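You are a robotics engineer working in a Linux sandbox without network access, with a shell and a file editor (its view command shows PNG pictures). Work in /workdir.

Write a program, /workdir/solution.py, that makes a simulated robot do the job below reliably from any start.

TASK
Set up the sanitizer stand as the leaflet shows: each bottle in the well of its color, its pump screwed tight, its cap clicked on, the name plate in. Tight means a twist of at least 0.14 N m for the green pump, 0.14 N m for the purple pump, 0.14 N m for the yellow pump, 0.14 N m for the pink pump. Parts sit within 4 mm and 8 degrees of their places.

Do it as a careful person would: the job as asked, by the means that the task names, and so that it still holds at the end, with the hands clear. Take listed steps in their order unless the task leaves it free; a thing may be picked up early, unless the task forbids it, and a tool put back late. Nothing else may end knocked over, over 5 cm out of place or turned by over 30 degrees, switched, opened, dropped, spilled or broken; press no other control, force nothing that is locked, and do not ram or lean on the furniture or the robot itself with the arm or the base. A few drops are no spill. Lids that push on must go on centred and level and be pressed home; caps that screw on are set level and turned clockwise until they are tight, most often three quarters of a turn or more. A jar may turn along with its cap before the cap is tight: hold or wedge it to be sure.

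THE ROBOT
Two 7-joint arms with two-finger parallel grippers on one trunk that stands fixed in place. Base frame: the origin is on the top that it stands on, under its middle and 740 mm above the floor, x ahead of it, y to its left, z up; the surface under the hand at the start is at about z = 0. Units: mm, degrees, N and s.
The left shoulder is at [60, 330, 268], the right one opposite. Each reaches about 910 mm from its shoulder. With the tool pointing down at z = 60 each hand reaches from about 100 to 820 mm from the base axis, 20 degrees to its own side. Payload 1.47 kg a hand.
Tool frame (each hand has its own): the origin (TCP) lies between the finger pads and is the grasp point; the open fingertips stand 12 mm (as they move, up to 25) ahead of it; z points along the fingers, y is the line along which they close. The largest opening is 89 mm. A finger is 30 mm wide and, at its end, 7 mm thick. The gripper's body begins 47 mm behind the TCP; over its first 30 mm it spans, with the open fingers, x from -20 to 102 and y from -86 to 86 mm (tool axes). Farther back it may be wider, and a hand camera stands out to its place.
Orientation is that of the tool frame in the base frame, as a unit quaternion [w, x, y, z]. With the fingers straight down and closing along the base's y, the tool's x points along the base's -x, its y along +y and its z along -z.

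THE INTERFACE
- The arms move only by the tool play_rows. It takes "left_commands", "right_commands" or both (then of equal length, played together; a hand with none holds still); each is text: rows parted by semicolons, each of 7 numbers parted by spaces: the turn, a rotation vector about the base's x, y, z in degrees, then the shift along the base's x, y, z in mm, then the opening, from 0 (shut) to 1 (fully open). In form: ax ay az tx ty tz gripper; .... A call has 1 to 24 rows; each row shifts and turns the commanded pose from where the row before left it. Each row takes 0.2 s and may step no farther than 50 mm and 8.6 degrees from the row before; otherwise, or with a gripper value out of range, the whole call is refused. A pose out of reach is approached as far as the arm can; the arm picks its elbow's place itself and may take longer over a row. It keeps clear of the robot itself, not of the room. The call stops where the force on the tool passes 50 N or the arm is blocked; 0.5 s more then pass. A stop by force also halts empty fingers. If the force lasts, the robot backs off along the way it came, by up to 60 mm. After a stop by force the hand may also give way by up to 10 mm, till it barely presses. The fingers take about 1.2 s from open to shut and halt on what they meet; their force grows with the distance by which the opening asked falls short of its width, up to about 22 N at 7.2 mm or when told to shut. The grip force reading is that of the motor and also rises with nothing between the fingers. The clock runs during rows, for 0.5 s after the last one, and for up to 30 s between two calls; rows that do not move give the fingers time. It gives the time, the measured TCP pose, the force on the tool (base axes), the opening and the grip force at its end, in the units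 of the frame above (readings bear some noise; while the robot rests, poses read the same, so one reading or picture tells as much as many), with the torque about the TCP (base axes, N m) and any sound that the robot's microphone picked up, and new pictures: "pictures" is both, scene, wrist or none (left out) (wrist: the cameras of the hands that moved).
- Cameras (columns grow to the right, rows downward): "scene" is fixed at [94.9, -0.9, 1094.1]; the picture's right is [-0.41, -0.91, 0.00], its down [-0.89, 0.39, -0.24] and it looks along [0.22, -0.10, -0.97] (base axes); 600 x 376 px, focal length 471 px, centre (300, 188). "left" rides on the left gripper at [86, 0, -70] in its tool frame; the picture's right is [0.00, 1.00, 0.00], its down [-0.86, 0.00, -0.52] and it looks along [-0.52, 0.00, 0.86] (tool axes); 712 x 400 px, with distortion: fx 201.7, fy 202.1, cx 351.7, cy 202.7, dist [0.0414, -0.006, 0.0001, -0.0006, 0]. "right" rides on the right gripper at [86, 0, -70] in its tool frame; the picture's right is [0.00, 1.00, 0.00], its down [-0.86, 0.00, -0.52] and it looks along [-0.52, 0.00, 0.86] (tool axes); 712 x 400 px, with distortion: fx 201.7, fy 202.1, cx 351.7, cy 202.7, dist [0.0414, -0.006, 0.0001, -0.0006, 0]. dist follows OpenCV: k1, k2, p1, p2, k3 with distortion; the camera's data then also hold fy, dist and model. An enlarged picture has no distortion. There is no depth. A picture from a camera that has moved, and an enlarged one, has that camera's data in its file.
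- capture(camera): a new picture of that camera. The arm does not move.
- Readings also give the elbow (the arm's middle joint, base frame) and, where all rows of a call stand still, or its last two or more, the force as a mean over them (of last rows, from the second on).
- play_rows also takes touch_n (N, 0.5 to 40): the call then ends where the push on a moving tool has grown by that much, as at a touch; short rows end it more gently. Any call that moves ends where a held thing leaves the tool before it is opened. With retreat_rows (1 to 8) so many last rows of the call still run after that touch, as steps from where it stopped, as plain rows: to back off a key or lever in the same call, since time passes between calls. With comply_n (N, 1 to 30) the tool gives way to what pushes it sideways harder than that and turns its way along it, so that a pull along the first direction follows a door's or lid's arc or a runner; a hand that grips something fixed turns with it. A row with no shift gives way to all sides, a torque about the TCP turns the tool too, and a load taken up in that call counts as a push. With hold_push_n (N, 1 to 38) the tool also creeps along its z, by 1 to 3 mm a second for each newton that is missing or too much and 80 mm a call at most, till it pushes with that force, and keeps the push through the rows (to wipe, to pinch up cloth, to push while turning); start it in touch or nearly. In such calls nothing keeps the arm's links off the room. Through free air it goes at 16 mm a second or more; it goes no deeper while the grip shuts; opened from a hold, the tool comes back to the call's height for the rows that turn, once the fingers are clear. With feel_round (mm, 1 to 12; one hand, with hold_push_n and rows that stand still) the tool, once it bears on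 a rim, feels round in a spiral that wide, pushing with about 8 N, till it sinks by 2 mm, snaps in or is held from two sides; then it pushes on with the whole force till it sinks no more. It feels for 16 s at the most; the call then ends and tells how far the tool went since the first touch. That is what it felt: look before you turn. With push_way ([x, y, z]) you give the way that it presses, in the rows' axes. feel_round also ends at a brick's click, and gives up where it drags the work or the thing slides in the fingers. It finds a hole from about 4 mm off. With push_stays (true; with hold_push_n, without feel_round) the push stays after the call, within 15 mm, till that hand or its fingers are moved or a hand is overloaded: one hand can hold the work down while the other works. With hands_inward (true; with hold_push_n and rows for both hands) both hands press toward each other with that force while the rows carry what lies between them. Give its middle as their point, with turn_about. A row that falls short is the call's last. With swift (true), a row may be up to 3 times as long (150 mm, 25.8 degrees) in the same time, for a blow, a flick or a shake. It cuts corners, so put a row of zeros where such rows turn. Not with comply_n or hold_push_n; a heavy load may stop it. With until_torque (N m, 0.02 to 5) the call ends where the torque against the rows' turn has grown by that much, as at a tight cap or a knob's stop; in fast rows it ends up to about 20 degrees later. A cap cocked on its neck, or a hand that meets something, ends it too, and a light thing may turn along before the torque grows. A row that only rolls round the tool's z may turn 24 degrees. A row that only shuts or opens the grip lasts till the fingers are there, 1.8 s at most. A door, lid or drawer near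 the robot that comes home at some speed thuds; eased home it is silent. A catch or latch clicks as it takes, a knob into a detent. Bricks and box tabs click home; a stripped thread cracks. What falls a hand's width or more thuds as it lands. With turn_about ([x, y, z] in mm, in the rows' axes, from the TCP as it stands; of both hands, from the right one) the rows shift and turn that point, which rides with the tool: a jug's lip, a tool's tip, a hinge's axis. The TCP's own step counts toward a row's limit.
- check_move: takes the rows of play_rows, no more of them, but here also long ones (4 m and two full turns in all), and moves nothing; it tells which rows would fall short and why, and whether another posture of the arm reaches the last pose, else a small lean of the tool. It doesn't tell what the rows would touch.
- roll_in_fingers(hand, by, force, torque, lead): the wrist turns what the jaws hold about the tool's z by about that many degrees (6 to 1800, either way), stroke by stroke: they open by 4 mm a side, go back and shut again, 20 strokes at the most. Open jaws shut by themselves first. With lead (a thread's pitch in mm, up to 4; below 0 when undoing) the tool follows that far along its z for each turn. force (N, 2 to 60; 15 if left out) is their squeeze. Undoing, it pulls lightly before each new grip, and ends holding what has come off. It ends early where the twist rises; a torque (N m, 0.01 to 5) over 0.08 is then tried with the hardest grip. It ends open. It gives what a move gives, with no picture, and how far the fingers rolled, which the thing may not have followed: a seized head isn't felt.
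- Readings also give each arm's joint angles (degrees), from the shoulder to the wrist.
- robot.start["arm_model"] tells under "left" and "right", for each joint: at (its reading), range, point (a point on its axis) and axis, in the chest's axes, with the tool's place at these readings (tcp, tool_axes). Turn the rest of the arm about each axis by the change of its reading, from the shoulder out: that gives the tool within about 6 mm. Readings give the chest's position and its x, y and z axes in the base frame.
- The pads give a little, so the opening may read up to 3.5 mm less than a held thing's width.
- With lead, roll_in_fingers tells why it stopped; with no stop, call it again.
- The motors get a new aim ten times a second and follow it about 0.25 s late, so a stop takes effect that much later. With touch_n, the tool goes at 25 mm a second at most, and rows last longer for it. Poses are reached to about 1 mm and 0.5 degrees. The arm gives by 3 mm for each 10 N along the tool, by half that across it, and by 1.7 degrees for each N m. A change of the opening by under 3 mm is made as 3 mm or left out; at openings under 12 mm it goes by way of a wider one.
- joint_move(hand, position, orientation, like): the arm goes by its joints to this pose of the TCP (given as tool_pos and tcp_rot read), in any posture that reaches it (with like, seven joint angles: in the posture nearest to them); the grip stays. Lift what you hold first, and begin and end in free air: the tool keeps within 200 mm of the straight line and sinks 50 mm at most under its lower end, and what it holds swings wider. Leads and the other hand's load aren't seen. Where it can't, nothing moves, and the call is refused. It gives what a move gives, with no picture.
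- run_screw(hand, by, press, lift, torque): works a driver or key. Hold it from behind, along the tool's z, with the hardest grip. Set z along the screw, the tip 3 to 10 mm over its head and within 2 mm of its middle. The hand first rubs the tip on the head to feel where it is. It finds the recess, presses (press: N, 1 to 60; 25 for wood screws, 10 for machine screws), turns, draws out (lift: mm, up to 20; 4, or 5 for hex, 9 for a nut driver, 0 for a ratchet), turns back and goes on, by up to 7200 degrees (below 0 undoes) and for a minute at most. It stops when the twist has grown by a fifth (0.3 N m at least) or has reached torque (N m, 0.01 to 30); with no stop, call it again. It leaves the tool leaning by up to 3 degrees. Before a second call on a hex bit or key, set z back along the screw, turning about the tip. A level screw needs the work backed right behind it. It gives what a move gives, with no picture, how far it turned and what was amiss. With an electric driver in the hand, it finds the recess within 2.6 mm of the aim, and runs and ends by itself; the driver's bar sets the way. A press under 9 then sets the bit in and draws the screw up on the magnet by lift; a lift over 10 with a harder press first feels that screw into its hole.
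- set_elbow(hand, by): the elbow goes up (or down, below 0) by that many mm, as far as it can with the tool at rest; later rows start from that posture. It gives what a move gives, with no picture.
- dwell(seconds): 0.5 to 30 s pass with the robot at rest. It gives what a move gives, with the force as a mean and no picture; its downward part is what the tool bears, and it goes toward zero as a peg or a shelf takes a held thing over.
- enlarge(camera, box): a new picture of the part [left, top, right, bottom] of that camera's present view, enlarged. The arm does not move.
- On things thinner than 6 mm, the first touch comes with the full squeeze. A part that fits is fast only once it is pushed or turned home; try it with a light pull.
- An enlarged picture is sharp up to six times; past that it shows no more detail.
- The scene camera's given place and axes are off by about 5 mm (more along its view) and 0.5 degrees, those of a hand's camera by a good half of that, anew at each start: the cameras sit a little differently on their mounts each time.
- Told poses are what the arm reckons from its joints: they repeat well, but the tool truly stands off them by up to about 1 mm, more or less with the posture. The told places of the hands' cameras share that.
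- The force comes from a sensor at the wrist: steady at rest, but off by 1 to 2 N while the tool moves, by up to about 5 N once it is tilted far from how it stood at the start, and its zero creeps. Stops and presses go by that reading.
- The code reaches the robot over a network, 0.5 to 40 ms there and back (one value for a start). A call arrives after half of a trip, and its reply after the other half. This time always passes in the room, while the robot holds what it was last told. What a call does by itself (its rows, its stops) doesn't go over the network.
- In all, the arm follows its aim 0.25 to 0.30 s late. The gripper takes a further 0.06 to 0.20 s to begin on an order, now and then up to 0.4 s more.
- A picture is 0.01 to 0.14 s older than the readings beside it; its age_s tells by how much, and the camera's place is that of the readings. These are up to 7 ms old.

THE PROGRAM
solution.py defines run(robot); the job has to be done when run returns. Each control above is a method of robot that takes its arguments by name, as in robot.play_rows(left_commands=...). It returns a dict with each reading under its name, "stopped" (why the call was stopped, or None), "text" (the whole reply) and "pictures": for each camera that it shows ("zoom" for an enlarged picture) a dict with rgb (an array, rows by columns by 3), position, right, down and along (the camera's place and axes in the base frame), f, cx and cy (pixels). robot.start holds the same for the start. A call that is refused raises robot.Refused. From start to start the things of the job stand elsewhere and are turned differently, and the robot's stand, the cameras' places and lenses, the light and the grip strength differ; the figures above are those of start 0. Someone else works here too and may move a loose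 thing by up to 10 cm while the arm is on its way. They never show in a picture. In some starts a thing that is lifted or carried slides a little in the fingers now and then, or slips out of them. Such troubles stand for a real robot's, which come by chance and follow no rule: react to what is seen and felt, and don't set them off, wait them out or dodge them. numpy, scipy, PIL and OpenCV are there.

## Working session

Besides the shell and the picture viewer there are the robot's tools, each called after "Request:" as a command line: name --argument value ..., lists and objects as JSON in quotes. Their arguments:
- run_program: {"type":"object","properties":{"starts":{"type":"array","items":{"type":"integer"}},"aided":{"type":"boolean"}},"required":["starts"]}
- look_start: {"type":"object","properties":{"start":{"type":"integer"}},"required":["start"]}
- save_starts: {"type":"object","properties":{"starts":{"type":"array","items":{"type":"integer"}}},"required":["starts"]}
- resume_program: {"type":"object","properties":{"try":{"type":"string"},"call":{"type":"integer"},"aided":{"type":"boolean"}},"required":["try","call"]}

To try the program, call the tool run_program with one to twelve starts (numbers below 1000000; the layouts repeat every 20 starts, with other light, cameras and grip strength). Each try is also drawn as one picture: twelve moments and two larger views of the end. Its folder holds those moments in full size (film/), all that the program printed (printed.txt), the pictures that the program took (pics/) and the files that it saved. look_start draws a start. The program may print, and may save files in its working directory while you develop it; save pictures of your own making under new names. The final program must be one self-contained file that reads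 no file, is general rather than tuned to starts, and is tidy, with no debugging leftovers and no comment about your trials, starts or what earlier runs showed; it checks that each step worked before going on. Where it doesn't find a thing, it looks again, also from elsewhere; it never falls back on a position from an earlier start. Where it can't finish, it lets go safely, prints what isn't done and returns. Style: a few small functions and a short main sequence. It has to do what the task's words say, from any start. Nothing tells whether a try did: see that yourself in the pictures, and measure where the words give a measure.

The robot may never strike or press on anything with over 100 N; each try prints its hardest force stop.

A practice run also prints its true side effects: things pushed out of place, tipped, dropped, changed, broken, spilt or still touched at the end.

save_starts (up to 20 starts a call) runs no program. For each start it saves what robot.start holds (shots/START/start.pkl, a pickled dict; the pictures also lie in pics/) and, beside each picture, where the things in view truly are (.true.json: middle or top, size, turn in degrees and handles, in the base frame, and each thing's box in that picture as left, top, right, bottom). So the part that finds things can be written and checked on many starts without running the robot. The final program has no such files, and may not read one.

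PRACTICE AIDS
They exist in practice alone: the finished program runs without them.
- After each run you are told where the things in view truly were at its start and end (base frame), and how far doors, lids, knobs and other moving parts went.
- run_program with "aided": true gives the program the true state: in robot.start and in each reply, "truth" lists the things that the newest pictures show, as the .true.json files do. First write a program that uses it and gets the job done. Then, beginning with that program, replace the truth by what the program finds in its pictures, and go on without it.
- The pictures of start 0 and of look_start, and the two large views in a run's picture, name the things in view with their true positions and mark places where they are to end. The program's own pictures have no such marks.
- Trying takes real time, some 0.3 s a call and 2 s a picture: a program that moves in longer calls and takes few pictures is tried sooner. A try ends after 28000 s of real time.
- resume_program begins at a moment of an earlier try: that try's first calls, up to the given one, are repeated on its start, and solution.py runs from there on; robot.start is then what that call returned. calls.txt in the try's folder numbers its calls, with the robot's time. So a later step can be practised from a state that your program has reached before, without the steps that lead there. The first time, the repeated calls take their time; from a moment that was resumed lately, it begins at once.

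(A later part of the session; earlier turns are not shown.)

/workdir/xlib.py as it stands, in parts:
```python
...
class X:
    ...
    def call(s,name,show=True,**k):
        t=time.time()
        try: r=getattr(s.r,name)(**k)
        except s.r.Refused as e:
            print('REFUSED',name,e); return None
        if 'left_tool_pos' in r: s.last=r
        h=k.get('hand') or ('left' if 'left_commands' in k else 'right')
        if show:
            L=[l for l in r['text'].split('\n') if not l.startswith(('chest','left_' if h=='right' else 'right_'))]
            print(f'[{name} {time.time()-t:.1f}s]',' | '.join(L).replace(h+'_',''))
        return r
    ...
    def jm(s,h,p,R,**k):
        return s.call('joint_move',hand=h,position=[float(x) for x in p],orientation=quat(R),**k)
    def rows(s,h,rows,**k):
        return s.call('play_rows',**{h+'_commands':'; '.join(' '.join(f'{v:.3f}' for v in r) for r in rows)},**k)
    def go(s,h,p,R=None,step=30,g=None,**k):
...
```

View /workdir/v/a.png

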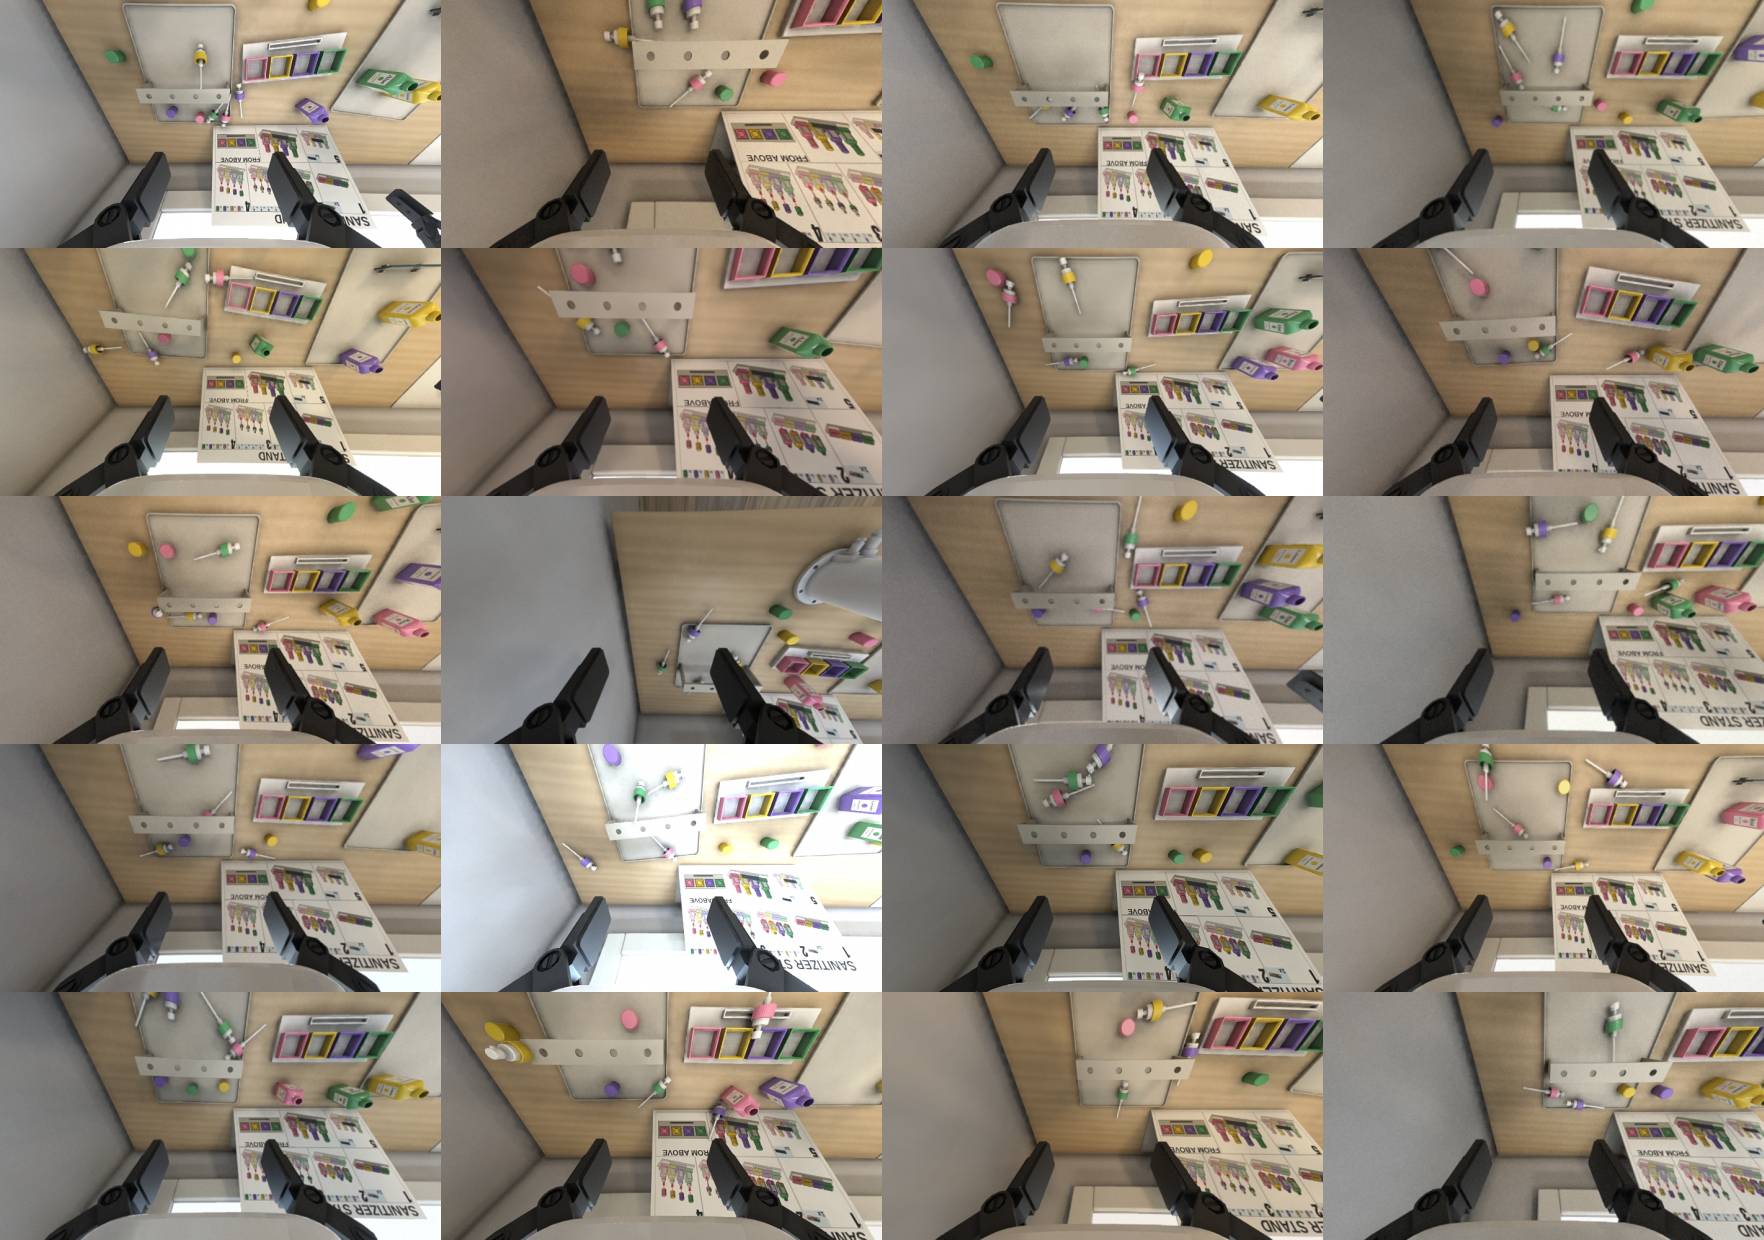

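```bash
mkdir -p /workdir/src; cd /workdir/src; cat > a_geometry.py <<'E'
"""Sets up the sanitizer stand: bottles into their wells, then pumps, dust caps and the name plate.

The hand cameras locate each thing by fitting a model of its shape to their pictures. Grasps and
arm moves are planned against these models, and each step is checked by touch and by sight.
Lengths are in mm, angles in degrees; a pose is a 4 x 4 matrix in the base frame.
"""
import itertools
from collections import namedtuple
from functools import lru_cache

import cv2
import numpy as np
from numpy.linalg import inv, norm
from scipy import ndimage
from scipy.spatial.transform import Rotation

# ---------------------------------------------------------------- geometry

X, Y, Z = np.eye(3)


def unit(v):
    return v / np.maximum(norm(v, axis=-1, keepdims=True), 1e-9)


def shift(by):
    pose = np.eye(4)
    pose[:3, 3] = by
    return pose


def spin(rotation_vector):
    pose = np.eye(4)
    pose[:3, :3] = cv2.Rodrigues(np.radians(rotation_vector))[0]
    return pose


def frame(at, z, x=(1, 0.01, 0.02)):
    """The pose at a point with a given z axis, and its x axis as near to x as can be."""
    z = unit(np.asarray(z, float))
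    y = unit(np.cross(z, x))
    pose = shift(at)
    pose[:3, :3] = np.column_stack([np.cross(y, z), y, z])
    return pose


def heading(azimuth, elevation=0.0):
    a, e = np.radians([azimuth, elevation])
    return np.array([np.cos(a) * np.cos(e), np.sin(a) * np.cos(e), np.sin(e)])


def placed(pose, points):
    """Points carried by a pose, or by each of many poses."""
    return np.asarray(points) @ np.swapaxes(pose[..., :3, :3], -1, -2) + pose[..., None, :3, 3]


def placed_balls(pose, balls):
    centres = placed(pose, balls[:, :3])
    return np.concatenate([centres, np.broadcast_to(balls[:, 3:], centres.shape[:-1] + (1,))], -1)


def difference(a, b):
    """The turn and the shift, in base axes, that lead from pose a to pose b."""
    turn = Rotation.from_matrix(b[..., :3, :3] @ np.swapaxes(a[..., :3, :3], -1, -2))
    return np.concatenate([turn.as_rotvec(degrees=True), b[..., :3, 3] - a[..., :3, 3]], -1)


def moved(pose, change):
    """A pose turned about its own origin and shifted: the converse of difference."""
    result = spin(change[:3]) @ pose
    result[:3, 3] = pose[:3, 3] + change[3:]
    return result


def angle(a, b):
    return np.degrees(np.arccos(np.clip(np.sum(unit(a) * unit(b), -1), -1, 1)))


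def rod(a, b, radius):
    """Balls (x, y, z, radius) that fill a round rod."""
    count = int(np.ceil(norm(np.subtract(a, b)) / max(radius, 6))) + 1
    return np.column_stack([np.linspace(a, b, count), np.full(count, radius)])


def ring(z, radius, flat_x=0.0, flat_y=0.0):
    """A level circle, or a rectangle with round corners."""
    ways = np.array([heading(a) for a in np.arange(5.625, 360, 11.25)])
    return ways * radius + np.sign(ways) * [flat_x, flat_y, 0] + z * Z


WAYS = np.array([heading(a, e) for a in range(0, 360, 15) for e in (-45, 0, 45)] + [Z, -Z])
WAYS = WAYS.astype(np.float32)


class Piece:
    """A convex solid. Its tint tells how its outline shows in a picture, if it is to be fitted."""

    def __init__(self, corners, tint=None):
        self.corners, self.tint = np.vstack(corners).astype(float), tint
        self.low, self.high = self.corners.min(0), self.corners.max(0)
        self.reach = (self.corners @ WAYS.T).max(0).astype(np.float32)

    def distance(self, points):
        return (points.astype(np.float32) @ WAYS.T - self.reach).max(-1)

    def entry(self, eye, points, margin=0.0):
        """At what share of the way from the eye to each point the sight line enters, or inf."""
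        rate = (points - eye).astype(np.float32) @ WAYS.T + np.float32(1e-7)
        share = (self.reach + margin - WAYS @ eye).astype(np.float32) / rate
        enter = np.where(rate < 0, share, 0).max(1)
        return np.where(enter < np.where(rate > 0, share, np.inf).min(1), enter, np.inf)


def block(x, y, z, tint=None):
    return Piece(list(itertools.product(x, y, z)), tint)


def drum(bottom, top, radius, tint=None):
    return Piece([ring(bottom, radius), ring(top, radius)], tint)


E
cat > b_shapes.py <<'E'
# ---------------------------------------------------------------- the things

COLOURS = ("green", "purple", "yellow", "pink")
WELLS = dict(zip(COLOURS, (-96.0, -32.0, 32.0, 96.0)))
DECK, WELL_TOP, WELL_HALF = 14.0, 42.0, 27.5
SLOT_Y, SLOT_TOP = -51.0, 26.0
BOTTLE_TOP, CAP_TOP, PLATE_TOP = 106.0, 36.0, 40.0
TUBE_END, COLLAR_HALF, PUMP_TOP = -85.0, 9.0, 38.0


@lru_cache(maxsize=None)
def shape(kind, colour):
    """The pieces of a thing in its own frame. A pump's origin is its collar, all others' the foot."""
    if kind == "bottle":
        return [Piece([ring(0, 4, 18, 18), ring(80, 4, 18, 18), ring(93, 12.5)], colour),
                drum(93, BOTTLE_TOP, 12.5, colour)]
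    if kind == "pump":
        return [drum(-COLLAR_HALF, COLLAR_HALF, 16, colour), drum(COLLAR_HALF, 18, 12.3, "white"),
                drum(18, 27, 4.2), drum(27, PUMP_TOP, 7.5, "white"),
                drum(-21, -COLLAR_HALF, 5.5), drum(TUBE_END, -21, 2.1, "white")]
    if kind == "cap":
        return [drum(0, CAP_TOP, 15.5, colour)]
    if kind == "plate":
        return [block((-60, 60), (-2, 2), (0, PLATE_TOP), "dark")]
    if kind == "stand":
        wells = [block((x - WELL_HALF, x + WELL_HALF), (-WELL_HALF, WELL_HALF), (DECK, WELL_TOP), tint)
                 for tint, x in WELLS.items()]
        return wells + [block((-130, 130), (-61, 41), (0, DECK)),
                        block((-65, 65), (SLOT_Y - 6.5, SLOT_Y + 6.5), (DECK, SLOT_TOP))]
    if kind == "tray":
        return ([block((-135, 135), (-160, 160), (0, 4), "grey")]
                + [block((s * 131, s * 135), (-160, 160), (0, 10), "grey") for s in (-1, 1)]
                + [block((-135, 135), (s * 156, s * 160), (0, 10), "grey") for s in (-1, 1)])
    if kind == "rack":
        return (shape("tray", None) + [block((-122, 122), (12, 52), (83, 88))]
                + [block((s * 116, s * 122), (12, 52), (4, 83)) for s in (-1, 1)])
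    if kind == "leaflet":
        return [block((-210, 210), (0, 326), (-400, 0))]
    if kind == "wall":
        return [block((-2000, 2000), (-2000, 2000), (-500, 0))]
    return [drum(0, 75, 48), block((-112, 75), (-28, 28), (75, 116))] + [
        Piece([ring(0, 66) + [60, y, 0], ring(12, 66) + [60, y, 0]]) for y in (-330, 330)]


BALLS = {"bottle": rod(22 * Z, 84 * Z, 22), "cap": rod(15 * Z, 21 * Z, 15),
         "pump": np.vstack([rod(-83 * Z, -12 * Z, 2), rod(0 * Z, 0 * Z, 15), rod(18 * Z, 31 * Z, 7)]),
         "plate": np.vstack([rod((-58, 0, z), (58, 0, z), 2) for z in (2, 38)])}


class Thing:
    def __init__(self, kind, colour=None, pose=None):
        self.kind, self.colour, self.pose = kind, colour, pose
        self.pieces = shape(kind, colour)
        self.corners = np.vstack([piece.corners for piece in self.pieces])
        self.low, self.high = self.corners.min(0), self.corners.max(0)

    def __str__(self):
        return f"{self.colour} {self.kind}" if self.colour else self.kind

    def at(self, pose):
        return Thing(self.kind, self.colour, pose)


def clearance(things, balls, enough=40.0):
    """For each set of balls, the least distance to any of the things."""
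    flat = balls.reshape(-1, 4)
    reach = flat[:, 3] + enough
    for thing in things:
        local = placed(inv(thing.pose), flat[:, :3])
        rows = np.flatnonzero(box_distance(thing, local) < reach)
        for piece in thing.pieces if len(rows) else ():
            near = rows[box_distance(piece, local[rows]) < reach[rows]]
            reach[near] = np.minimum(reach[near], piece.distance(local[near]))
    return (reach - flat[:, 3]).reshape(balls.shape[:-1]).min(-1)


def box_distance(solid, points):
    x, y, z = np.maximum(solid.low - points, points - solid.high).T
    return np.maximum(np.maximum(x, y), z)


def ball_gap(a, b):
    """The least distance between two sets of balls."""
    p, q = a[..., :3], b[..., :3]
    square = (p ** 2).sum(-1)[..., None] + (q ** 2).sum(-1)[..., None, :] - 2 * p @ np.swapaxes(q, -1, -2)
    return (np.sqrt(np.abs(square)) - a[..., 3:] - b[..., None, :, 3]).min((-1, -2))


E
cat > c_arm.py <<'E'
# ---------------------------------------------------------------- the robot's shape and joints

OPEN = 88.8
CAMERA = frame((86, 0, -70), (-0.517, 0, 0.856), Y)
MAST = rod((0, 0, 110), (-200, 0, 900), 26)
# The links of the right arm, stretched upward: (joint, from, to, radius), from the shoulder.
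LINKS = [(0, (0, 0, -230), (0, 0, 0), 48), (0, (0, 0, 0), (0, 90, 0), 52),
         (1, (0, 95, 0), (0, 95, 115), 46), (1, (0, 95, 115), (0, 0, 115), 48),
         (1, (0, 0, 115), (0, 0, 210), 50), (2, (0, 0, 210), (52, 0, 293), 50),
         (3, (52, 0, 293), (52, -90, 293), 48), (3, (52, -90, 293), (-25, -85, 370), 44),
         (3, (-25, -85, 370), (-25, 0, 370), 46), (3, (-25, 0, 370), (-25, 0, 500), 46),
         (4, (-25, 0, 490), (-25, -60, 560), 40), (4, (-25, -60, 560), (-25, -55, 635), 42),
         (5, (-25, -55, 635), (-25, 40, 635), 44), (5, (-25, 40, 635), (-101, 0, 635), 44),
         (5, (-101, 0, 635), (-101, 0, 715), 43)]


def fingertip(gap):
    """How far the fingertips stand ahead of the TCP: they swing on links of 55 mm."""
    return np.sqrt(55 ** 2 - (gap / 2 - 8.5) ** 2) - 29.7


@lru_cache(maxsize=None)
def hand_balls(gap):
    tip, y = fingertip(gap), gap / 2
    knuckle = (0, y + 42 - 0.08 * gap, tip - 72 - 0.1 * gap)
    half = [rod((x, y + 3.5, tip - 3.5), (x, y + 3.5, tip - 36), 3.5) for x in (-12, 12)]
    half += [rod((-6, y + 3.5, tip - 3.5), (6, y + 3.5, tip - 3.5), 3.5),
             rod((0, y + 7, tip - 14), (0, y + 7, tip - 38), 7),
             rod((-8, y + 11, tip - 46), (8, y + 11, tip - 46), 7),
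             rod((0, y + 17, tip - 54), knuckle, 8), rod(knuckle, (0, 45, -85), 8),
             rod((0, 0, -85), (0, 27, -85), 27), rod((0, 0, -125), (0, 16, -125), 36),
             rod((-44, 10, -92), (-44, 10, -110), 14), rod((0, 42, -165), (0, 42, -165), 12)]
    half += [rod((x, 5, -57), (x, 42, -57), 10) for x in (-11, 11)]
    half = np.vstack(half)
    return np.vstack([half, half * [1, -1, 1, 1], rod((40, 0, -122), (80, 0, -92), 8),
                      rod((93, 0, -81), (93, 0, -81), 20)])


class Arm:
    """One arm: its kinematics, its last readings and what it holds."""

    def __init__(self, name, start):
        model = start["arm_model"][name]
        self.name, self.side = name, 1 if name == "left" else -1
        self.zero, self.limits = np.array(model["at"]), np.array(model["range"]).T
        self.axes = unit(np.array(model["axis"]))
        self.points = np.array(model["point"]) + start["chest position"]
        self.flange = frame(np.add(model["tcp"], start["chest position"]),
                            model["tool_axes"][2], model["tool_axes"][0])
        upright, mirror = self.links(np.zeros((1, 7)))[0], [1, -self.side, 1, 1]
        self.link_balls = [(joint, placed_balls(inv(upright[joint]) @ shift(self.points[0]),
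                                                rod(a, b, radius) * mirror))
                           for joint, a, b, radius in LINKS]
        self.held, self.hold = None, None
        self.postures, self.posture_keys = self.sample_postures()
        self.read(start)

    def read(self, reply):
        self.pose = shift(reply[self.name + "_tool_pos"])
        self.pose[:3, :3] = Rotation.from_quat(np.roll(reply[self.name + "_tcp_rot"], -1)).as_matrix()
        self.joints = np.array(reply[self.name + "_joint angles"])
        self.gap = reply[self.name + "_finger_gap"]
        self.force = np.array(reply[self.name + "_ft_force"])

    def links(self, joints):
        """For each posture, how each link has moved since the start."""
        turn = np.radians(joints - self.zero)[..., None, None]
        cross = np.cross(np.eye(3), self.axes[:, None])
        steps = np.tile(np.eye(4), (len(joints), 7, 1, 1))
        steps[..., :3, :3] += np.sin(turn) * cross + (1 - np.cos(turn)) * (cross @ cross)
        steps[..., :3, 3] = self.points - np.einsum("njab,jb->nja", steps[..., :3, :3], self.points)
        for joint in range(1, 7):
            steps[:, joint] = steps[:, joint - 1] @ steps[:, joint]
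        return steps

    def tool(self, joints):
        return self.links(joints)[:, 6] @ self.flange

    def sample_postures(self):
        """Postures with the elbow up and the tool over the table, as first guesses for solve."""
        joints = np.random.default_rng(0).uniform(*(self.limits + [[15], [-15]]), (400000, 7))
        keep = []
        for some in np.split(joints, 20):
            links = self.links(some)
            tool, elbow = links[:, 6] @ self.flange, placed(links[:, 3], self.points[3:4])[:, 0]
            keep.append(some[(elbow[:, 2] > 330) & (elbow[:, 0] > -180) & (tool[:, 2, 2] < 0.2)
                             & (tool[:, 0, 3] > 0) & (np.abs(tool[:, 2, 3] - 300) < 280)])
        keep = np.vstack(keep)
        return keep, pose_key(self.tool(keep))

    def guesses(self, poses, count):
        keys = pose_key(poses)
        far = (self.posture_keys ** 2).sum(1) - 2 * keys @ self.posture_keys.T
        guesses = self.postures[np.argpartition(far, count, axis=1)[:, :count]]
        guesses[:, 0] = self.joints
        return guesses

    def jacobian(self, joints):
        """Tool poses, and their turn (degrees) and shift (in 5 mm) for a degree of each joint."""
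        links = self.links(joints)
        tool = links[:, 6] @ self.flange
        axes = np.einsum("njab,jb->nja", links[..., :3, :3], self.axes)
        points = np.einsum("njab,jb->nja", links[..., :3, :3], self.points) + links[..., :3, 3]
        sweep = np.radians(np.cross(axes, tool[:, None, :3, 3] - points)) / 5
        return tool, np.swapaxes(np.concatenate([axes, sweep], -1), 1, 2)

    def solve(self, poses, joints, steps):
        """Joints near the given ones that reach the poses, and the room to move that they leave."""
        for _ in range(steps):
            tool, jacobian = self.jacobian(joints)
            error = difference(tool, poses) / [1, 1, 1, 5, 5, 5]
            square = jacobian @ np.swapaxes(jacobian, 1, 2)
            change = (np.linalg.solve(square + 0.002 * np.eye(6), error[..., None]) * jacobian).sum(1)
            change /= np.maximum(1, np.abs(change).max(1, keepdims=True) / 20)
            joints = np.clip(joints + change, *self.limits)
        to_limit = np.minimum(joints - self.limits[0], self.limits[1] - joints).min(1)
        agility = np.sqrt(np.abs(np.linalg.eigvalsh(square)[:, 0]))
        return joints, np.where(norm(error, axis=1) < 0.3, np.minimum(to_limit - 7, 150 * agility - 15), -1)

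    def balls(self, joints, gap, load=None):
        """For each posture, the balls of the upper arm, of the forearm and of the hand with its load."""
        links = self.links(joints)
        upper, fore = (np.concatenate([placed_balls(links[:, joint], balls)
                                       for joint, balls in self.link_balls if joint in part], 1)
                       for part in ((0, 1), (2, 3, 4, 5)))
        hand = hand_balls(round(gap)) if load is None else np.vstack([hand_balls(round(gap)), load])
        return upper, fore, placed_balls(links[:, 6] @ self.flange, hand)

    def load(self):
        return placed_balls(self.hold, BALLS[self.held.kind]) if self.held else None


def pose_key(poses):
    return (poses[:, :3] * [100, 100, 200, 1]).reshape(-1, 12).astype(np.float32)


E
cat > e_motion.py <<'E'
# ---------------------------------------------------------------- moving


class Setback(Exception):
    """A step that did not work and may be tried again."""


class Mover:
    """Moves the arms so that they keep clear of each other and of all that the world holds."""

    def __init__(self, robot, world):
        self.robot, self.world = robot, world
        self.arms = [Arm(name, robot.start) for name in ("left", "right")]
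        self.opening = {arm: arm.gap / OPEN for arm in self.arms}

    def other(self, arm):
        return self.arms[arm is self.arms[0]]

    def call(self, control, **arguments):
        try:
            reply = getattr(self.robot, control)(**arguments)
        except self.robot.Refused as refusal:
            raise Setback(f"{control} was refused: {refusal}") from None
        for arm in self.arms:
            arm.read(reply)
        return reply

    def room(self, arm, joints, gap, load=None, with_hand=True):
        """For each posture, how far the arm is from coming too near to anything."""
        other = self.other(arm)
        robot = np.vstack([MAST] + [b[0] for b in other.balls(other.joints[None], other.gap, other.load())])
        robot = robot[robot[:, 3] > 6]
        upper, fore, hand = arm.balls(joints, gap, load)
        things = self.world.obstacles(arm.held, other.held)
        links, bulk = np.concatenate([upper[:, 5:], fore], 1), hand[:, hand[0, :, 3] != 3.5]
        gaps = [clearance(things, links, 70) - 12, ball_gap(links, robot) - 25, ball_gap(bulk, robot) - 25,
                ball_gap(bulk, upper) - 8, ball_gap(fore[:, -12:], upper) - 10,
                ball_gap(bulk, fore[:, :-13]) - 5]
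        if with_hand:
            gaps.append(clearance(things, hand, 70) - 15)
        return np.min(gaps, 0)

    def postures(self, arm, paths, gap, tries=24):
        """For each path of tool poses, the best posture to begin it in and its cost (inf if none)."""
        paths = np.asarray(paths)
        owner = np.repeat(np.arange(len(paths)), tries)
        first, room = arm.solve(paths[owner, 0], arm.guesses(paths[:, 0], tries).reshape(-1, 7), 14)
        joints = first.copy()
        for step in range(paths.shape[1]):
            live = np.flatnonzero(room > 0)
            if len(live):
                joints[live], ease = arm.solve(paths[owner[live], step], joints[live], 7)
                clear = self.room(arm, joints[live], gap, with_hand=False)
                room[live] = np.min([room[live], ease, clear], 0)
        cost = norm(first - arm.joints, axis=1) / 100 + 30 / (np.maximum(room, 0) + 3)
        cost = np.where(room > 0, cost, np.inf).reshape(-1, tries)
        best = cost.argmin(1) + tries * np.arange(len(paths))
        return first[best], cost.min(1)

    def is_free(self, arm, a, b):
        between = np.linspace(a, b, int(np.abs(a - b).max() / 4) + 3)
        room = self.room(arm, between, arm.gap, arm.load())
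        return room.min() >= min(0, room[0] - 0.5, room[-1] - 0.5)

    def route(self, arm, goal):
        """Postures that lead to the goal, with a free straight way from each to the next."""
        if self.is_free(arm, arm.joints, goal):
            return [goal]
        rng = np.random.default_rng(0)
        vias = arm.joints + rng.uniform(0, 1, (600, 1)) * (goal - arm.joints)
        vias += rng.normal(0, 1, vias.shape) * rng.uniform(10, 60, (600, 1))
        vias = np.clip(vias, *(arm.limits + [[10], [-10]]))
        vias = vias[self.room(arm, vias, arm.gap, arm.load()) > 10]
        outward, inward = [], []
        for via in sorted(vias, key=lambda v: norm(v - arm.joints) + norm(v - goal)):
            begins, ends = self.is_free(arm, arm.joints, via), self.is_free(arm, via, goal)
            if begins and ends:
                return [via, goal]
            pairs = [(via, b) for b in inward[-4:] if begins] + [(a, via) for a in outward[-4:] if ends]
            for a, b in pairs:
                if self.is_free(arm, a, b):
                    return [a, b, goal]
            outward += [via] * int(begins)
            inward += [via] * int(ends)
        raise Setback(f"the {arm.name} arm has no free way")

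    def travel(self, arm, goal):
        for via in self.route(arm, goal):
            self.swing(arm, via)

    def swing(self, arm, goal):
        """Goes by the joints, in stages short enough for the tool to stay near a straight line."""
        way = arm.tool(np.linspace(arm.joints, goal, 9))
        points = way[:, :3, 3]
        bulge = norm(points - np.linspace(points[0], points[-1], 9), axis=1).max()
        if bulge > 150 or points[:, 2].min() < points[[0, -1], 2].min() - 35:
            self.swing(arm, (arm.joints + goal) / 2)
            self.swing(arm, goal)
        elif np.abs(goal - arm.joints).max() > 0.3:
            turn = np.roll(Rotation.from_matrix(way[-1, :3, :3]).as_quat(), 1)
            reply = self.call("joint_move", hand=arm.name, position=points[-1].tolist(),
                              orientation=turn.tolist(), like=goal.tolist())
            if reply["stopped"]:
                raise Setback(reply["stopped"])

    def play(self, arm, steps, **options):
        rows = "; ".join(" ".join(f"{v:.3f}" for v in (*step, self.opening[arm])) for step in steps)
        return self.call("play_rows", **{arm.name + "_commands": rows}, **options)

    def glide(self, arm, pose, pace=25.0, **options):
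        """Moves the tool straight to a pose, by pace mm a row. Tells why it stopped short, if it did."""
        change = difference(arm.pose, pose)
        count = int(max(norm(change[:3]) / 7, norm(change[3:]) / pace)) + 1
        for done in range(0, count, 24):
            stopped = self.play(arm, [change / count] * min(24, count - done), **options)["stopped"]
            if stopped:
                return stopped
        return None

    def grip(self, arm, gap):
        self.opening[arm] = min(gap / OPEN, 1)
        self.play(arm, np.zeros((2, 6)))


E
cd ..; cat > dev.py <<'E'
import glob,os
def source(parts=None):
    fs=sorted(glob.glob('/workdir/src/*.py'))
    return ''.join(open(f).read() for f in fs if parts is None or os.path.basename(f)[0] in parts)
if __name__=='__main__':
    import sys
    s=source(None if sys.argv[1]=='all' else sys.argv[1])+''.join(open(f).read() for f in sys.argv[2:])
    open('/workdir/solution.py','w').write(s)
E
cat > e2.py <<'E'
import pickle,time
np.set_printoptions(precision=1,suppress=True,linewidth=200)
class TW:
    def __init__(s,truth):
        s.t=[Thing('wall',None,np.eye(4)),Thing('robot',None,np.eye(4))]; s.by={}
        st=[t for t in truth if t['name']=='sanitizer stand'][0]
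        lf=[t for t in truth if 'leaflet' in t['name']]; c=lf[0]['centre'] if lf else [633,95,0]
        s.wall=c[1]-630 if c[1]!=-78 else -685
        s.t+=[Thing('wall',None,frame((0,s.wall,0),Y)),Thing('wall',None,frame((c[0]+90,0,0),-X,Y)),Thing('wall',None,frame((-330,0,0),X,Y)),
              Thing('leaflet',None,frame((c[0]-96,c[1],0),heading(180,36),-Y))]
        for t in truth:
            n=t['name'].split(); P=shift([*t['centre'][:2],t['foot_top_z'][0]])@spin(Z*t['yaw'])
            col={'aloe':'green','lavender':'purple','lemon':'yellow','rose':'pink'}.get(n[0],n[0]); col=col if col in COLOURS else None
            k=n[-1]
            if k=='tray' and t['size'][2]>50: k='rack'
            if k=='stand': P=P@shift([0,9,0])
            if k in('bottle','cap','plate','tray','rack','stand'): s.t.append(Thing(k,col,P)); s.by[k,col]=s.t[-1]
    def obstacles(s,*skip): return [t for t in s.t if t not in skip]
def snap(robot,m,arm,box=None):
    r=robot.capture(camera=arm.name) if box is None else robot.enlarge(camera=arm.name,box=[int(b) for b in box])
    p=dict(list(r['pictures'].values())[0]); p.update(arm=arm.name,pose=arm.pose.copy(),gap=arm.gap,box=box,truth=r.get('truth'),joints={a.name:a.joints for a in m.arms}); return p
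E
cat > e3.py <<'E'
def run(robot):
    t0=time.time(); w=TW(robot.start['truth']); m=Mover(robot,w); shots=[]
    print('init',time.time()-t0,len(m.arms[0].postures))
    def go(arm,poses):
        t0=time.time(); q,c=m.postures(arm,[[p] for p in poses],arm.gap)
        c=np.where(m.room(arm,q,arm.gap)>0,c,np.inf); i=c.argmin()
        if not np.isfinite(c[i]): print('none',poses[0][:3,3]); return False
        t1=time.time()
        try: m.travel(arm,q[i])
        except Setback as e: print(e); return False
        print(arm.name,poses[i][:3,3],q[i],arm.joints-q[i],difference(poses[i],arm.pose),round(c[i],1),'%.1f %.1f'%(t1-t0,time.time()-t1)); return True
    rest=lambda arm:[frame((x,arm.side*y,480),-Z,-X) for x in(250,330) for y in (330,400)]
    for arm in m.arms: m.grip(arm,0)
    go(m.arms[1],rest(m.arms[1]))
    for arm in m.arms:
        for x,y,tilt in [(480,100,31),(480,300,31),(480,500,31),(140,600,0),(170,400,-8),(130,200,-8),(130,0,-8)]:
            cam=frame((x,y*arm.side,400),heading(0,-90+31-tilt if tilt>0 else -90+31+tilt),Y)
            if go(arm,[cam@inv(CAMERA)]):
                for b in ([178,20,534,220],[178,150,534,350],None): shots.append(snap(robot,m,arm,b))
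        go(arm,rest(arm))
    pickle.dump(shots,open('shots.pkl','wb'))
E
python3 dev.py abce e2.py e3.py
```

```text
(no output)
```

Request:
run_program --starts '[16,13]' --aided true

```text
start 16: the program ran to its end; ended at 48 s after 34 calls; force stops 0; side effects: none; picture: runs/005_start16/film.png
truly, at the start (base frame, mm): sanitizer stand middle [287.0, 162.0, 21.0], turned -91.0 degrees; aloe bottle middle [427.0, 261.0, 53.0], turned 108.0 degrees; lavender bottle middle [219.0, 569.0, 57.0], turned 90.0 degrees; lemon bottle middle [399.0, 363.0, 57.0], turned 18.0 degrees; rose bottle middle [416.0, 86.0, 53.0], turned -2.0 degrees; name plate middle [178.0, 461.0, 26.0], turned -91.0 degrees; green pump middle [241.0, -119.0, 20.0], turned -50.0 degrees; green dust cap middle [410.0, -198.0, 22.0], turned 102.0 degrees; purple pump middle [183.0, -219.0, 18.0], turned 79.0 degrees; purple dust cap middle [384.0, -288.0, 22.0], turned 159.0 degrees; yellow pump middle [209.0, -281.0, 20.0], turned 52.0 degrees; yellow dust cap middle [399.0, -102.0, 22.0], turned 82.0 degrees; pink pump middle [289.0, -50.0, 18.0], turned 38.0 degrees; pink dust cap middle [88.0, 114.0, 18.0], turned 170.0 degrees; sanitizer leaflet middle [583.0, 145.0, 133.0], turned -90.0 degrees; parts tray middle [304.0, -183.0, 44.0], turned -92.0 degrees
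truly, at the end (base frame, mm): sanitizer stand middle [287.0, 162.0, 21.0], turned -91.0 degrees; aloe bottle middle [427.0, 261.0, 53.0], turned 108.0 degrees; lavender bottle middle [219.0, 569.0, 57.0], turned 90.0 degrees; lemon bottle middle [399.0, 363.0, 57.0], turned 18.0 degrees; rose bottle middle [416.0, 86.0, 53.0], turned -2.0 degrees; name plate middle [178.0, 461.0, 26.0], turned -91.0 degrees; green pump middle [241.0, -119.0, 20.0], turned -50.0 degrees; green dust cap middle [410.0, -198.0, 22.0], turned 102.0 degrees; purple pump middle [183.0, -219.0, 18.0], turned 79.0 degrees; purple dust cap middle [384.0, -288.0, 22.0], turned 159.0 degrees; yellow pump middle [209.0, -281.0, 20.0], turned 52.0 degrees; yellow dust cap middle [399.0, -102.0, 22.0], turned 82.0 degrees; pink pump middle [289.0, -50.0, 18.0], turned 38.0 degrees; pink dust cap middle [88.0, 114.0, 18.0], turned 170.0 degrees
init 3.376826524734497 65989
right [ 250. -330.  480.] [-91.4 -62.3  22.2 105.5  26.7 131.7 117.9] [ 33.   10.1  -2.8   2.8  -8.9 -11.   25.3] [-0.2 -0.3  0.   0.2  0.2  0.3] 3.8 0.0 4.3
none [517.4 100.  295.6]
none [517.4 300.  295.6]
none [517.4 500.  295.6]
left [225.8 600.  329.8] [-57.3 -31.6  -0.8 129.2  -0.5  82.5 122.1] [ 0.9 -0.1 -0.7  0.1 -0.3 -0.1  0.2] [-0.  -0.1 -0.1 -0.  -0.4 -0.3] 3.6 0.0 3.5
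left [245.2 400.  318.5] [-64.2 -58.2  26.  138.9  15.9 101.5 131.7] [ 0.9 -0.1 -0.5  0.2 -0.3 -0.3  0.6] [ 0.2 -0.2 -0.  -0.5 -0.1  0.1] 1.3 0.0 0.9
left [205.2 200.  318.5] [103.5 -70.7 -32.5 138.9 -23.4 106.9 -95.6] [-2.7  1.8  0.5  0.1  1.1 -1.1 -2.6] [ 0.2  0.  -0.1  0.5 -0.2  0.1] 3.7 0.0 3.3
left [205.2   0.  318.5] [ 101.5  -24.6  -32.3  121.7   -5.2   82.1 -107.3] [-2.6  1.   1.8 -0.2  1.2  0.  -1.1] [ 0.2  0.1  0.1  0.2 -0.5 -0.4] 1.2 0.0 1.1
left [250. 330. 480.] [  81.   -58.8  -22.3  106.5  -24.2  127.7 -126.3] [-1.7  0.5 -0.   0.2  0.6 -0.7 -1.3] [-0.2  0.1  0.1  0.1 -0.1 -0.3] 1.4 0.0 1.0
none [ 517.4 -100.   295.6]
none [ 517.4 -300.   295.6]
none [ 517.4 -500.   295.6]
none [ 225.8 -600.   329.8]
right [ 245.2 -400.   318.5] [-58.5 -56.2  23.3 139.2  13.6 100.3 135.8] [ 0.2  0.1 -0.   0.1  0.  -0.1  0.3] [-0.  -0.1 -0.1  0.1  0.2 -0.5] 1.3 0.0 0.9
stopped (right hand): the arm was blocked (upper arm on something outside); the commanded pose is now the measured one
right [205.2   0.  318.5] [-13.2  77.  129.1 116.2 -50.  113.1 -61.2] [-1.9 -2.3 -1.   0.1  1.5 -2.  -1.5] [-0.1  0.  -0.1 -0.   0.3 -0. ] 1.7 0.0 1.5
right [ 250. -330.  480.] [-91.4 -62.3  22.2 105.5  26.7 131.7 117.9] [ 33.2  10.4  -2.9   2.7  -8.9 -10.9  25.3] [ 0.1 -0.1  0.2 -0.2 -0.3  0.3] 3.4 0.0 5.0

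start 13: the program ran to its end; ended at 74 s after 63 calls; force stops 0; side effects: none; picture: runs/005_start13/film.png
truly, at the start (base frame, mm): sanitizer stand middle [330.0, 52.0, 21.0], turned -86.0 degrees; aloe bottle middle [411.0, 360.0, 57.0], turned 95.0 degrees; lavender bottle middle [334.0, 273.0, 57.0], turned -61.0 degrees; lemon bottle middle [430.0, 435.0, 57.0], turned 19.0 degrees; rose bottle middle [202.0, 137.0, 53.0], turned 21.0 degrees; name plate middle [230.0, 339.0, 26.0], turned -87.0 degrees; green pump middle [334.0, -288.0, 53.0], turned 125.0 degrees; green dust cap middle [450.0, 112.0, 18.0], turned -84.0 degrees; purple pump middle [500.0, -505.0, 16.0], turned 128.0 degrees; purple dust cap middle [242.0, -342.0, 22.0], turned 31.0 degrees; yellow pump middle [296.0, -227.0, 18.0], turned -155.0 degrees; yellow dust cap middle [467.0, -19.0, 18.0], turned 151.0 degrees; pink pump middle [463.0, -222.0, 18.0], turned 135.0 degrees; pink dust cap middle [195.0, -62.0, 18.0], turned -91.0 degrees; parts tray middle [349.0, -249.0, 44.0], turned -84.0 degrees; sanitizer leaflet middle [633.0, 45.0, 133.0], turned -90.0 degrees
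truly, at the end (base frame, mm): sanitizer stand middle [330.0, 52.0, 21.0], turned -86.0 degrees; aloe bottle middle [411.0, 360.0, 57.0], turned 95.0 degrees; lavender bottle middle [334.0, 273.0, 57.0], turned -61.0 degrees; lemon bottle middle [430.0, 435.0, 57.0], turned 19.0 degrees; rose bottle middle [202.0, 137.0, 53.0], turned 21.0 degrees; name plate middle [230.0, 339.0, 26.0], turned -87.0 degrees; green pump middle [334.0, -288.0, 53.0], turned 125.0 degrees; green dust cap middle [450.0, 112.0, 18.0], turned -84.0 degrees; purple pump middle [500.0, -505.0, 16.0], turned 128.0 degrees; purple dust cap middle [242.0, -342.0, 22.0], turned 31.0 degrees; yellow pump middle [296.0, -227.0, 18.0], turned -155.0 degrees; yellow dust cap middle [467.0, -19.0, 18.0], turned 151.0 degrees; pink pump middle [463.0, -222.0, 18.0], turned 135.0 degrees; pink dust cap middle [195.0, -62.0, 18.0], turned -91.0 degrees
186700820923 65943
right [ 250. -400.  480.] [-92.8 -54.7  23.2 106.4  22.8 123.9 114.2] [ 2.3  0.8 -0.3  0.1 -0.8 -0.9  1.9] [-0.1  0.  -0.2  0.1 -0.3  0.1] 3.8 0.0 4.2
left [517.4 100.  295.6] [  14.5   37.4   11.5   54.     6.6  117.4 -152.9] [-0.6 -0.1  1.3  0.2 -0.7 -0.3  0.3] [ 0.  -0.3  0.   0.3 -0.3  0.5] 3.0 0.0 1.2
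left [517.4 300.  295.6] [ -39.2   42.8   70.5   70.5  -26.   120.1 -152.5] [ 0.4 -1.2 -1.6  0.2  1.  -0.6 -1. ] [-0.1 -0.2  0.  -0.2  0.4  0.5] 2.5 0.0 2.2
left [517.4 500.  295.6] [ 21.7  51.6 -76.3  61.5  28.5 121.2 134.8] [-0.5 -1.1  2.1 -0.  -1.5 -0.4  0.8] [-0.   0.2 -0.1 -0.1  0.6 -0.2] 4.8 0.0 5.2
left [225.8 600.  329.8] [  40.7   61.2 -134.7  125.3   39.6  102.9   77.3] [-0.3  0.1 -0.  -0.1  0.2  0.3 -0.2] [ 0.  -0.1  0.1  0.1  0.3  0.3] 1.9 0.0 1.5
left [245.2 400.  318.5] [  63.7   88.7 -145.9  134.    33.5  125.5   87.6] [15.3 -9.9  1.1  2.  -3.6 -9.1 13.8] [-0.  -0.2 -0.1  0.2  0.  -0.1] 1.7 0.0 0.9
left [205.2 200.  318.5] [103.5 -70.7 -32.5 138.9 -23.5 106.9 -95.7] [-2.6  1.5  0.6  0.2  1.1 -1.1 -2.1] [ 0.   0.   0.   0.4 -0.3 -0. ] 3.6 0.0 3.3
left [205.2   0.  318.5] [ 101.5  -24.6  -32.4  121.7   -5.2   82.1 -107.3] [-2.9  0.9  2.1 -0.2  1.3  0.1 -1.3] [ 0.1  0.1 -0.   0.2 -0.3  0.1] 1.2 0.0 1.0
left [250. 330. 480.] [  81.1  -58.8  -22.3  106.5  -24.2  127.7 -126.3] [-0.9  0.2  0.1  0.2  0.2 -0.5 -0.8] [-0.2 -0.2 -0.1  0.3 -0.3  0. ] 1.4 0.0 1.3
right [ 517.4 -100.   295.6] [  14.5   37.4   11.5   53.9    6.6  117.5 -152.9] [-1.   0.1  2.2  0.2 -1.  -0.3  0.7] [-0.1 -0.2  0.  -0.1  0.6  0.1] 4.9 0.0 4.2
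right [ 517.4 -300.   295.6] [ -39.2   42.8   70.5   70.5  -26.   120.1 -152.5] [ 0.4 -1.1 -1.5  0.2  0.9 -0.6 -0.8] [-0.1 -0.2 -0.1 -0.  -0.2 -0. ] 2.5 0.0 1.6
right [ 517.4 -500.   295.6] [ 21.7  51.6 -76.3  61.5  28.5 121.2 134.8] [-0.8 -1.8  3.4  0.1 -2.1 -0.8  1.6] [ 0.1 -0.  -0.   0.3  0.   0.1] 4.8 0.0 5.5
none [ 225.8 -600.   329.8]
right [ 245.2 -400.   318.5] [  92.7   69.9 -146.2  137.3   25.2  109.5  113.4] [-3.6  2.4  0.5 -0.2  1.4  1.7 -3. ] [-0.1 -0.2 -0.1 -0.3  0.1 -0.3] 2.5 0.0 1.6
stopped (right hand): the arm was blocked (forearm on something outside); the commanded pose is now the measured one
right [205.2   0.  318.5] [  76.9  -20.6  -12.8  121.7    2.9   81.9 -115.4] [-1.2  0.4  1.1 -0.3  0.4  0.5 -0.3] [-0.5  0.   0.  -0.1 -0.1  0.3] 0.9 0.0 1.0
right [ 250. -400.  480.] [-92.8 -54.7  23.2 106.4  22.8 123.9 114.2] [ 2.4  0.7 -0.3  0.3 -0.8 -0.9  1.8] [-0.1  0.   0.   0.3  0.1 -0.2] 3.5 0.0 3.1
```

```bash
cd /workdir; cat runs/*_start16/printed.txt; df -h /workdir | tail -1; du -sh runs/*
```

```text
init 3.376826524734497 65989
right [ 250. -330.  480.] [-91.4 -62.3  22.2 105.5  26.7 131.7 117.9] [ 33.   10.1  -2.8   2.8  -8.9 -11.   25.3] [-0.2 -0.3  0.   0.2  0.2  0.3] 3.8 0.0 4.3
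none [517.4 100.  295.6]
none [517.4 300.  295.6]
none [517.4 500.  295.6]
left [225.8 600.  329.8] [-57.3 -31.6  -0.8 129.2  -0.5  82.5 122.1] [ 0.9 -0.1 -0.7  0.1 -0.3 -0.1  0.2] [-0.  -0.1 -0.1 -0.  -0.4 -0.3] 3.6 0.0 3.5
left [245.2 400.  318.5] [-64.2 -58.2  26.  138.9  15.9 101.5 131.7] [ 0.9 -0.1 -0.5  0.2 -0.3 -0.3  0.6] [ 0.2 -0.2 -0.  -0.5 -0.1  0.1] 1.3 0.0 0.9
left [205.2 200.  318.5] [103.5 -70.7 -32.5 138.9 -23.4 106.9 -95.6] [-2.7  1.8  0.5  0.1  1.1 -1.1 -2.6] [ 0.2  0.  -0.1  0.5 -0.2  0.1] 3.7 0.0 3.3
left [205.2   0.  318.5] [ 101.5  -24.6  -32.3  121.7   -5.2   82.1 -107.3] [-2.6  1.   1.8 -0.2  1.2  0.  -1.1] [ 0.2  0.1  0.1  0.2 -0.5 -0.4] 1.2 0.0 1.1
left [250. 330. 480.] [  81.   -58.8  -22.3  106.5  -24.2  127.7 -126.3] [-1.7  0.5 -0.   0.2  0.6 -0.7 -1.3] [-0.2  0.1  0.1  0.1 -0.1 -0.3] 1.4 0.0 1.0
none [ 517.4 -100.   295.6]
none [ 517.4 -300.   295.6]
none [ 517.4 -500.   295.6]
none [ 225.8 -600.   329.8]
right [ 245.2 -400.   318.5] [-58.5 -56.2  23.3 139.2  13.6 100.3 135.8] [ 0.2  0.1 -0.   0.1  0.  -0.1  0.3] [-0.  -0.1 -0.1  0.1  0.2 -0.5] 1.3 0.0 0.9
stopped (right hand): the arm was blocked (upper arm on something outside); the commanded pose is now the measured one
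right [205.2   0.  318.5] [-13.2  77.  129.1 116.2 -50.  113.1 -61.2] [-1.9 -2.3 -1.   0.1  1.5 -2.  -1.5] [-0.1  0.  -0.1 -0.   0.3 -0. ] 1.7 0.0 1.5
right [ 250. -330.  480.] [-91.4 -62.3  22.2 105.5  26.7 131.7 117.9] [ 33.2  10.4  -2.9   2.7  -8.9 -10.9  25.3] [ 0.1 -0.1  0.2 -0.2 -0.3  0.3] 3.4 0.0 5.0
/dev/vda        252G  1.6G   80G   2% /
11M	runs/002_start2
19M	runs/003_start2
31M	runs/004_start3
50M	runs/005_start13
27M	runs/005_start16
```

```bash
cd /workdir; cat >> e2.py <<'E'
LOG=open('log.txt','w')
def print(*a):
    import builtins; builtins.print(*a,file=LOG,flush=True)
_call=Mover.call
def call(self,control,**k):
    arm=[a for a in self.arms if k.get('hand')==a.name or a.name+'_commands' in k]
    if not arm: return _call(self,control,**k)
    arm=arm[0]; q0=arm.joints.copy(); t0=getattr(self,'t',0)
    r=_call(self,control,**k); self.t=r['t']
    if control=='joint_move': print('  jm',arm.name,q0,'->',np.array(k['like']),'err',arm.joints-k['like'],'dt %.1f'%(r['t']-t0),'max %.0f'%np.abs(arm.joints-q0).max(),r['stopped'] or '')
    return r
Mover.call=call
def extra(r): return ' | '.join(l for l in r['text'].split('\n') if not l.startswith(('chest','left_','right_')))
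E
cat > e4.py <<'E'
def run(robot):
    w=TW(robot.start['truth']); m=Mover(robot,w); arm=m.arms[1]
    def T(q):
        try: m.travel(arm,np.array(q,float))
        except Setback as e: print(e)
    T([-58.5,-56.2,23.3,139.2,13.6,100.3,135.8])
    cam=frame((130,-200,400),heading(0,-67),Y); q,c=m.postures(arm,[[cam@inv(CAMERA)]],arm.gap)
    T(q[0])
    arm=m.arms[0]
    rng=np.random.default_rng(1)
    for i in range(12):
        P=frame((rng.uniform(230,420),rng.uniform(250,500),rng.uniform(330,400)),unit(-Z+rng.normal(0,.25,3)),heading(rng.uniform(0,360)))
        P2=moved(P,np.r_[rng.normal(0,8,3),rng.normal(0,30,2),-130])
        q,c=m.postures(arm,[[P,P2]],arm.gap)
        if not np.isfinite(c[0]): continue
        T(q[0]); q0=arm.joints.copy(); qq=q0[None]
        for f in np.linspace(0,1,8)[1:]: qq,_=arm.solve(moved(P,f*difference(P,P2))[None],qq,5)
        m.glide(arm,P2); print('rows: change',arm.joints-q0,'vs predicted',arm.joints-qq[0],difference(P2,arm.pose))
        m.glide(arm,P,pace=8); print('back',arm.joints-q0)
E
python3 dev.py abce e2.py e4.py
```

```text
(no output)
```

Request:
run_program --starts '[16]' --aided true

```text
start 16: the program ran to its end; ended at 116 s after 40 calls; force stops 0; side effects: none; picture: runs/006_start16/film.png
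truly, at the start (base frame, mm): sanitizer stand middle [287.0, 162.0, 21.0], turned -91.0 degrees; aloe bottle middle [427.0, 261.0, 53.0], turned 108.0 degrees; lavender bottle middle [219.0, 569.0, 57.0], turned 90.0 degrees; lemon bottle middle [399.0, 363.0, 57.0], turned 18.0 degrees; rose bottle middle [416.0, 86.0, 53.0], turned -2.0 degrees; name plate middle [178.0, 461.0, 26.0], turned -91.0 degrees; green pump middle [241.0, -119.0, 20.0], turned -50.0 degrees; green dust cap middle [410.0, -198.0, 22.0], turned 102.0 degrees; purple pump middle [183.0, -219.0, 18.0], turned 79.0 degrees; purple dust cap middle [384.0, -288.0, 22.0], turned 159.0 degrees; yellow pump middle [209.0, -281.0, 20.0], turned 52.0 degrees; yellow dust cap middle [399.0, -102.0, 22.0], turned 82.0 degrees; pink pump middle [289.0, -50.0, 18.0], turned 38.0 degrees; pink dust cap middle [88.0, 114.0, 18.0], turned 170.0 degrees; sanitizer leaflet middle [583.0, 145.0, 133.0], turned -90.0 degrees; parts tray middle [304.0, -183.0, 44.0], turned -92.0 degrees
truly, at the end (base frame, mm): sanitizer stand middle [287.0, 162.0, 21.0], turned -91.0 degrees; aloe bottle middle [427.0, 261.0, 53.0], turned 108.0 degrees; lavender bottle middle [219.0, 569.0, 57.0], turned 90.0 degrees; lemon bottle middle [399.0, 363.0, 57.0], turned 18.0 degrees; rose bottle middle [416.0, 86.0, 53.0], turned -2.0 degrees; name plate middle [178.0, 461.0, 26.0], turned -91.0 degrees; green pump middle [241.0, -119.0, 20.0], turned -50.0 degrees; green dust cap middle [410.0, -198.0, 22.0], turned 102.0 degrees; purple pump middle [183.0, -219.0, 18.0], turned 79.0 degrees; purple dust cap middle [384.0, -288.0, 22.0], turned 159.0 degrees; yellow pump middle [209.0, -281.0, 20.0], turned 52.0 degrees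; yellow dust cap middle [399.0, -102.0, 22.0], turned 82.0 degrees; pink pump middle [289.0, -50.0, 18.0], turned 38.0 degrees; pink dust cap middle [88.0, 114.0, 18.0], turned 170.0 degrees; parts tray middle [304.0, -183.0, 44.0], turned -92.0 degrees; parts tray middle [288.0, 460.0, 8.0], turned -91.0 degrees
```

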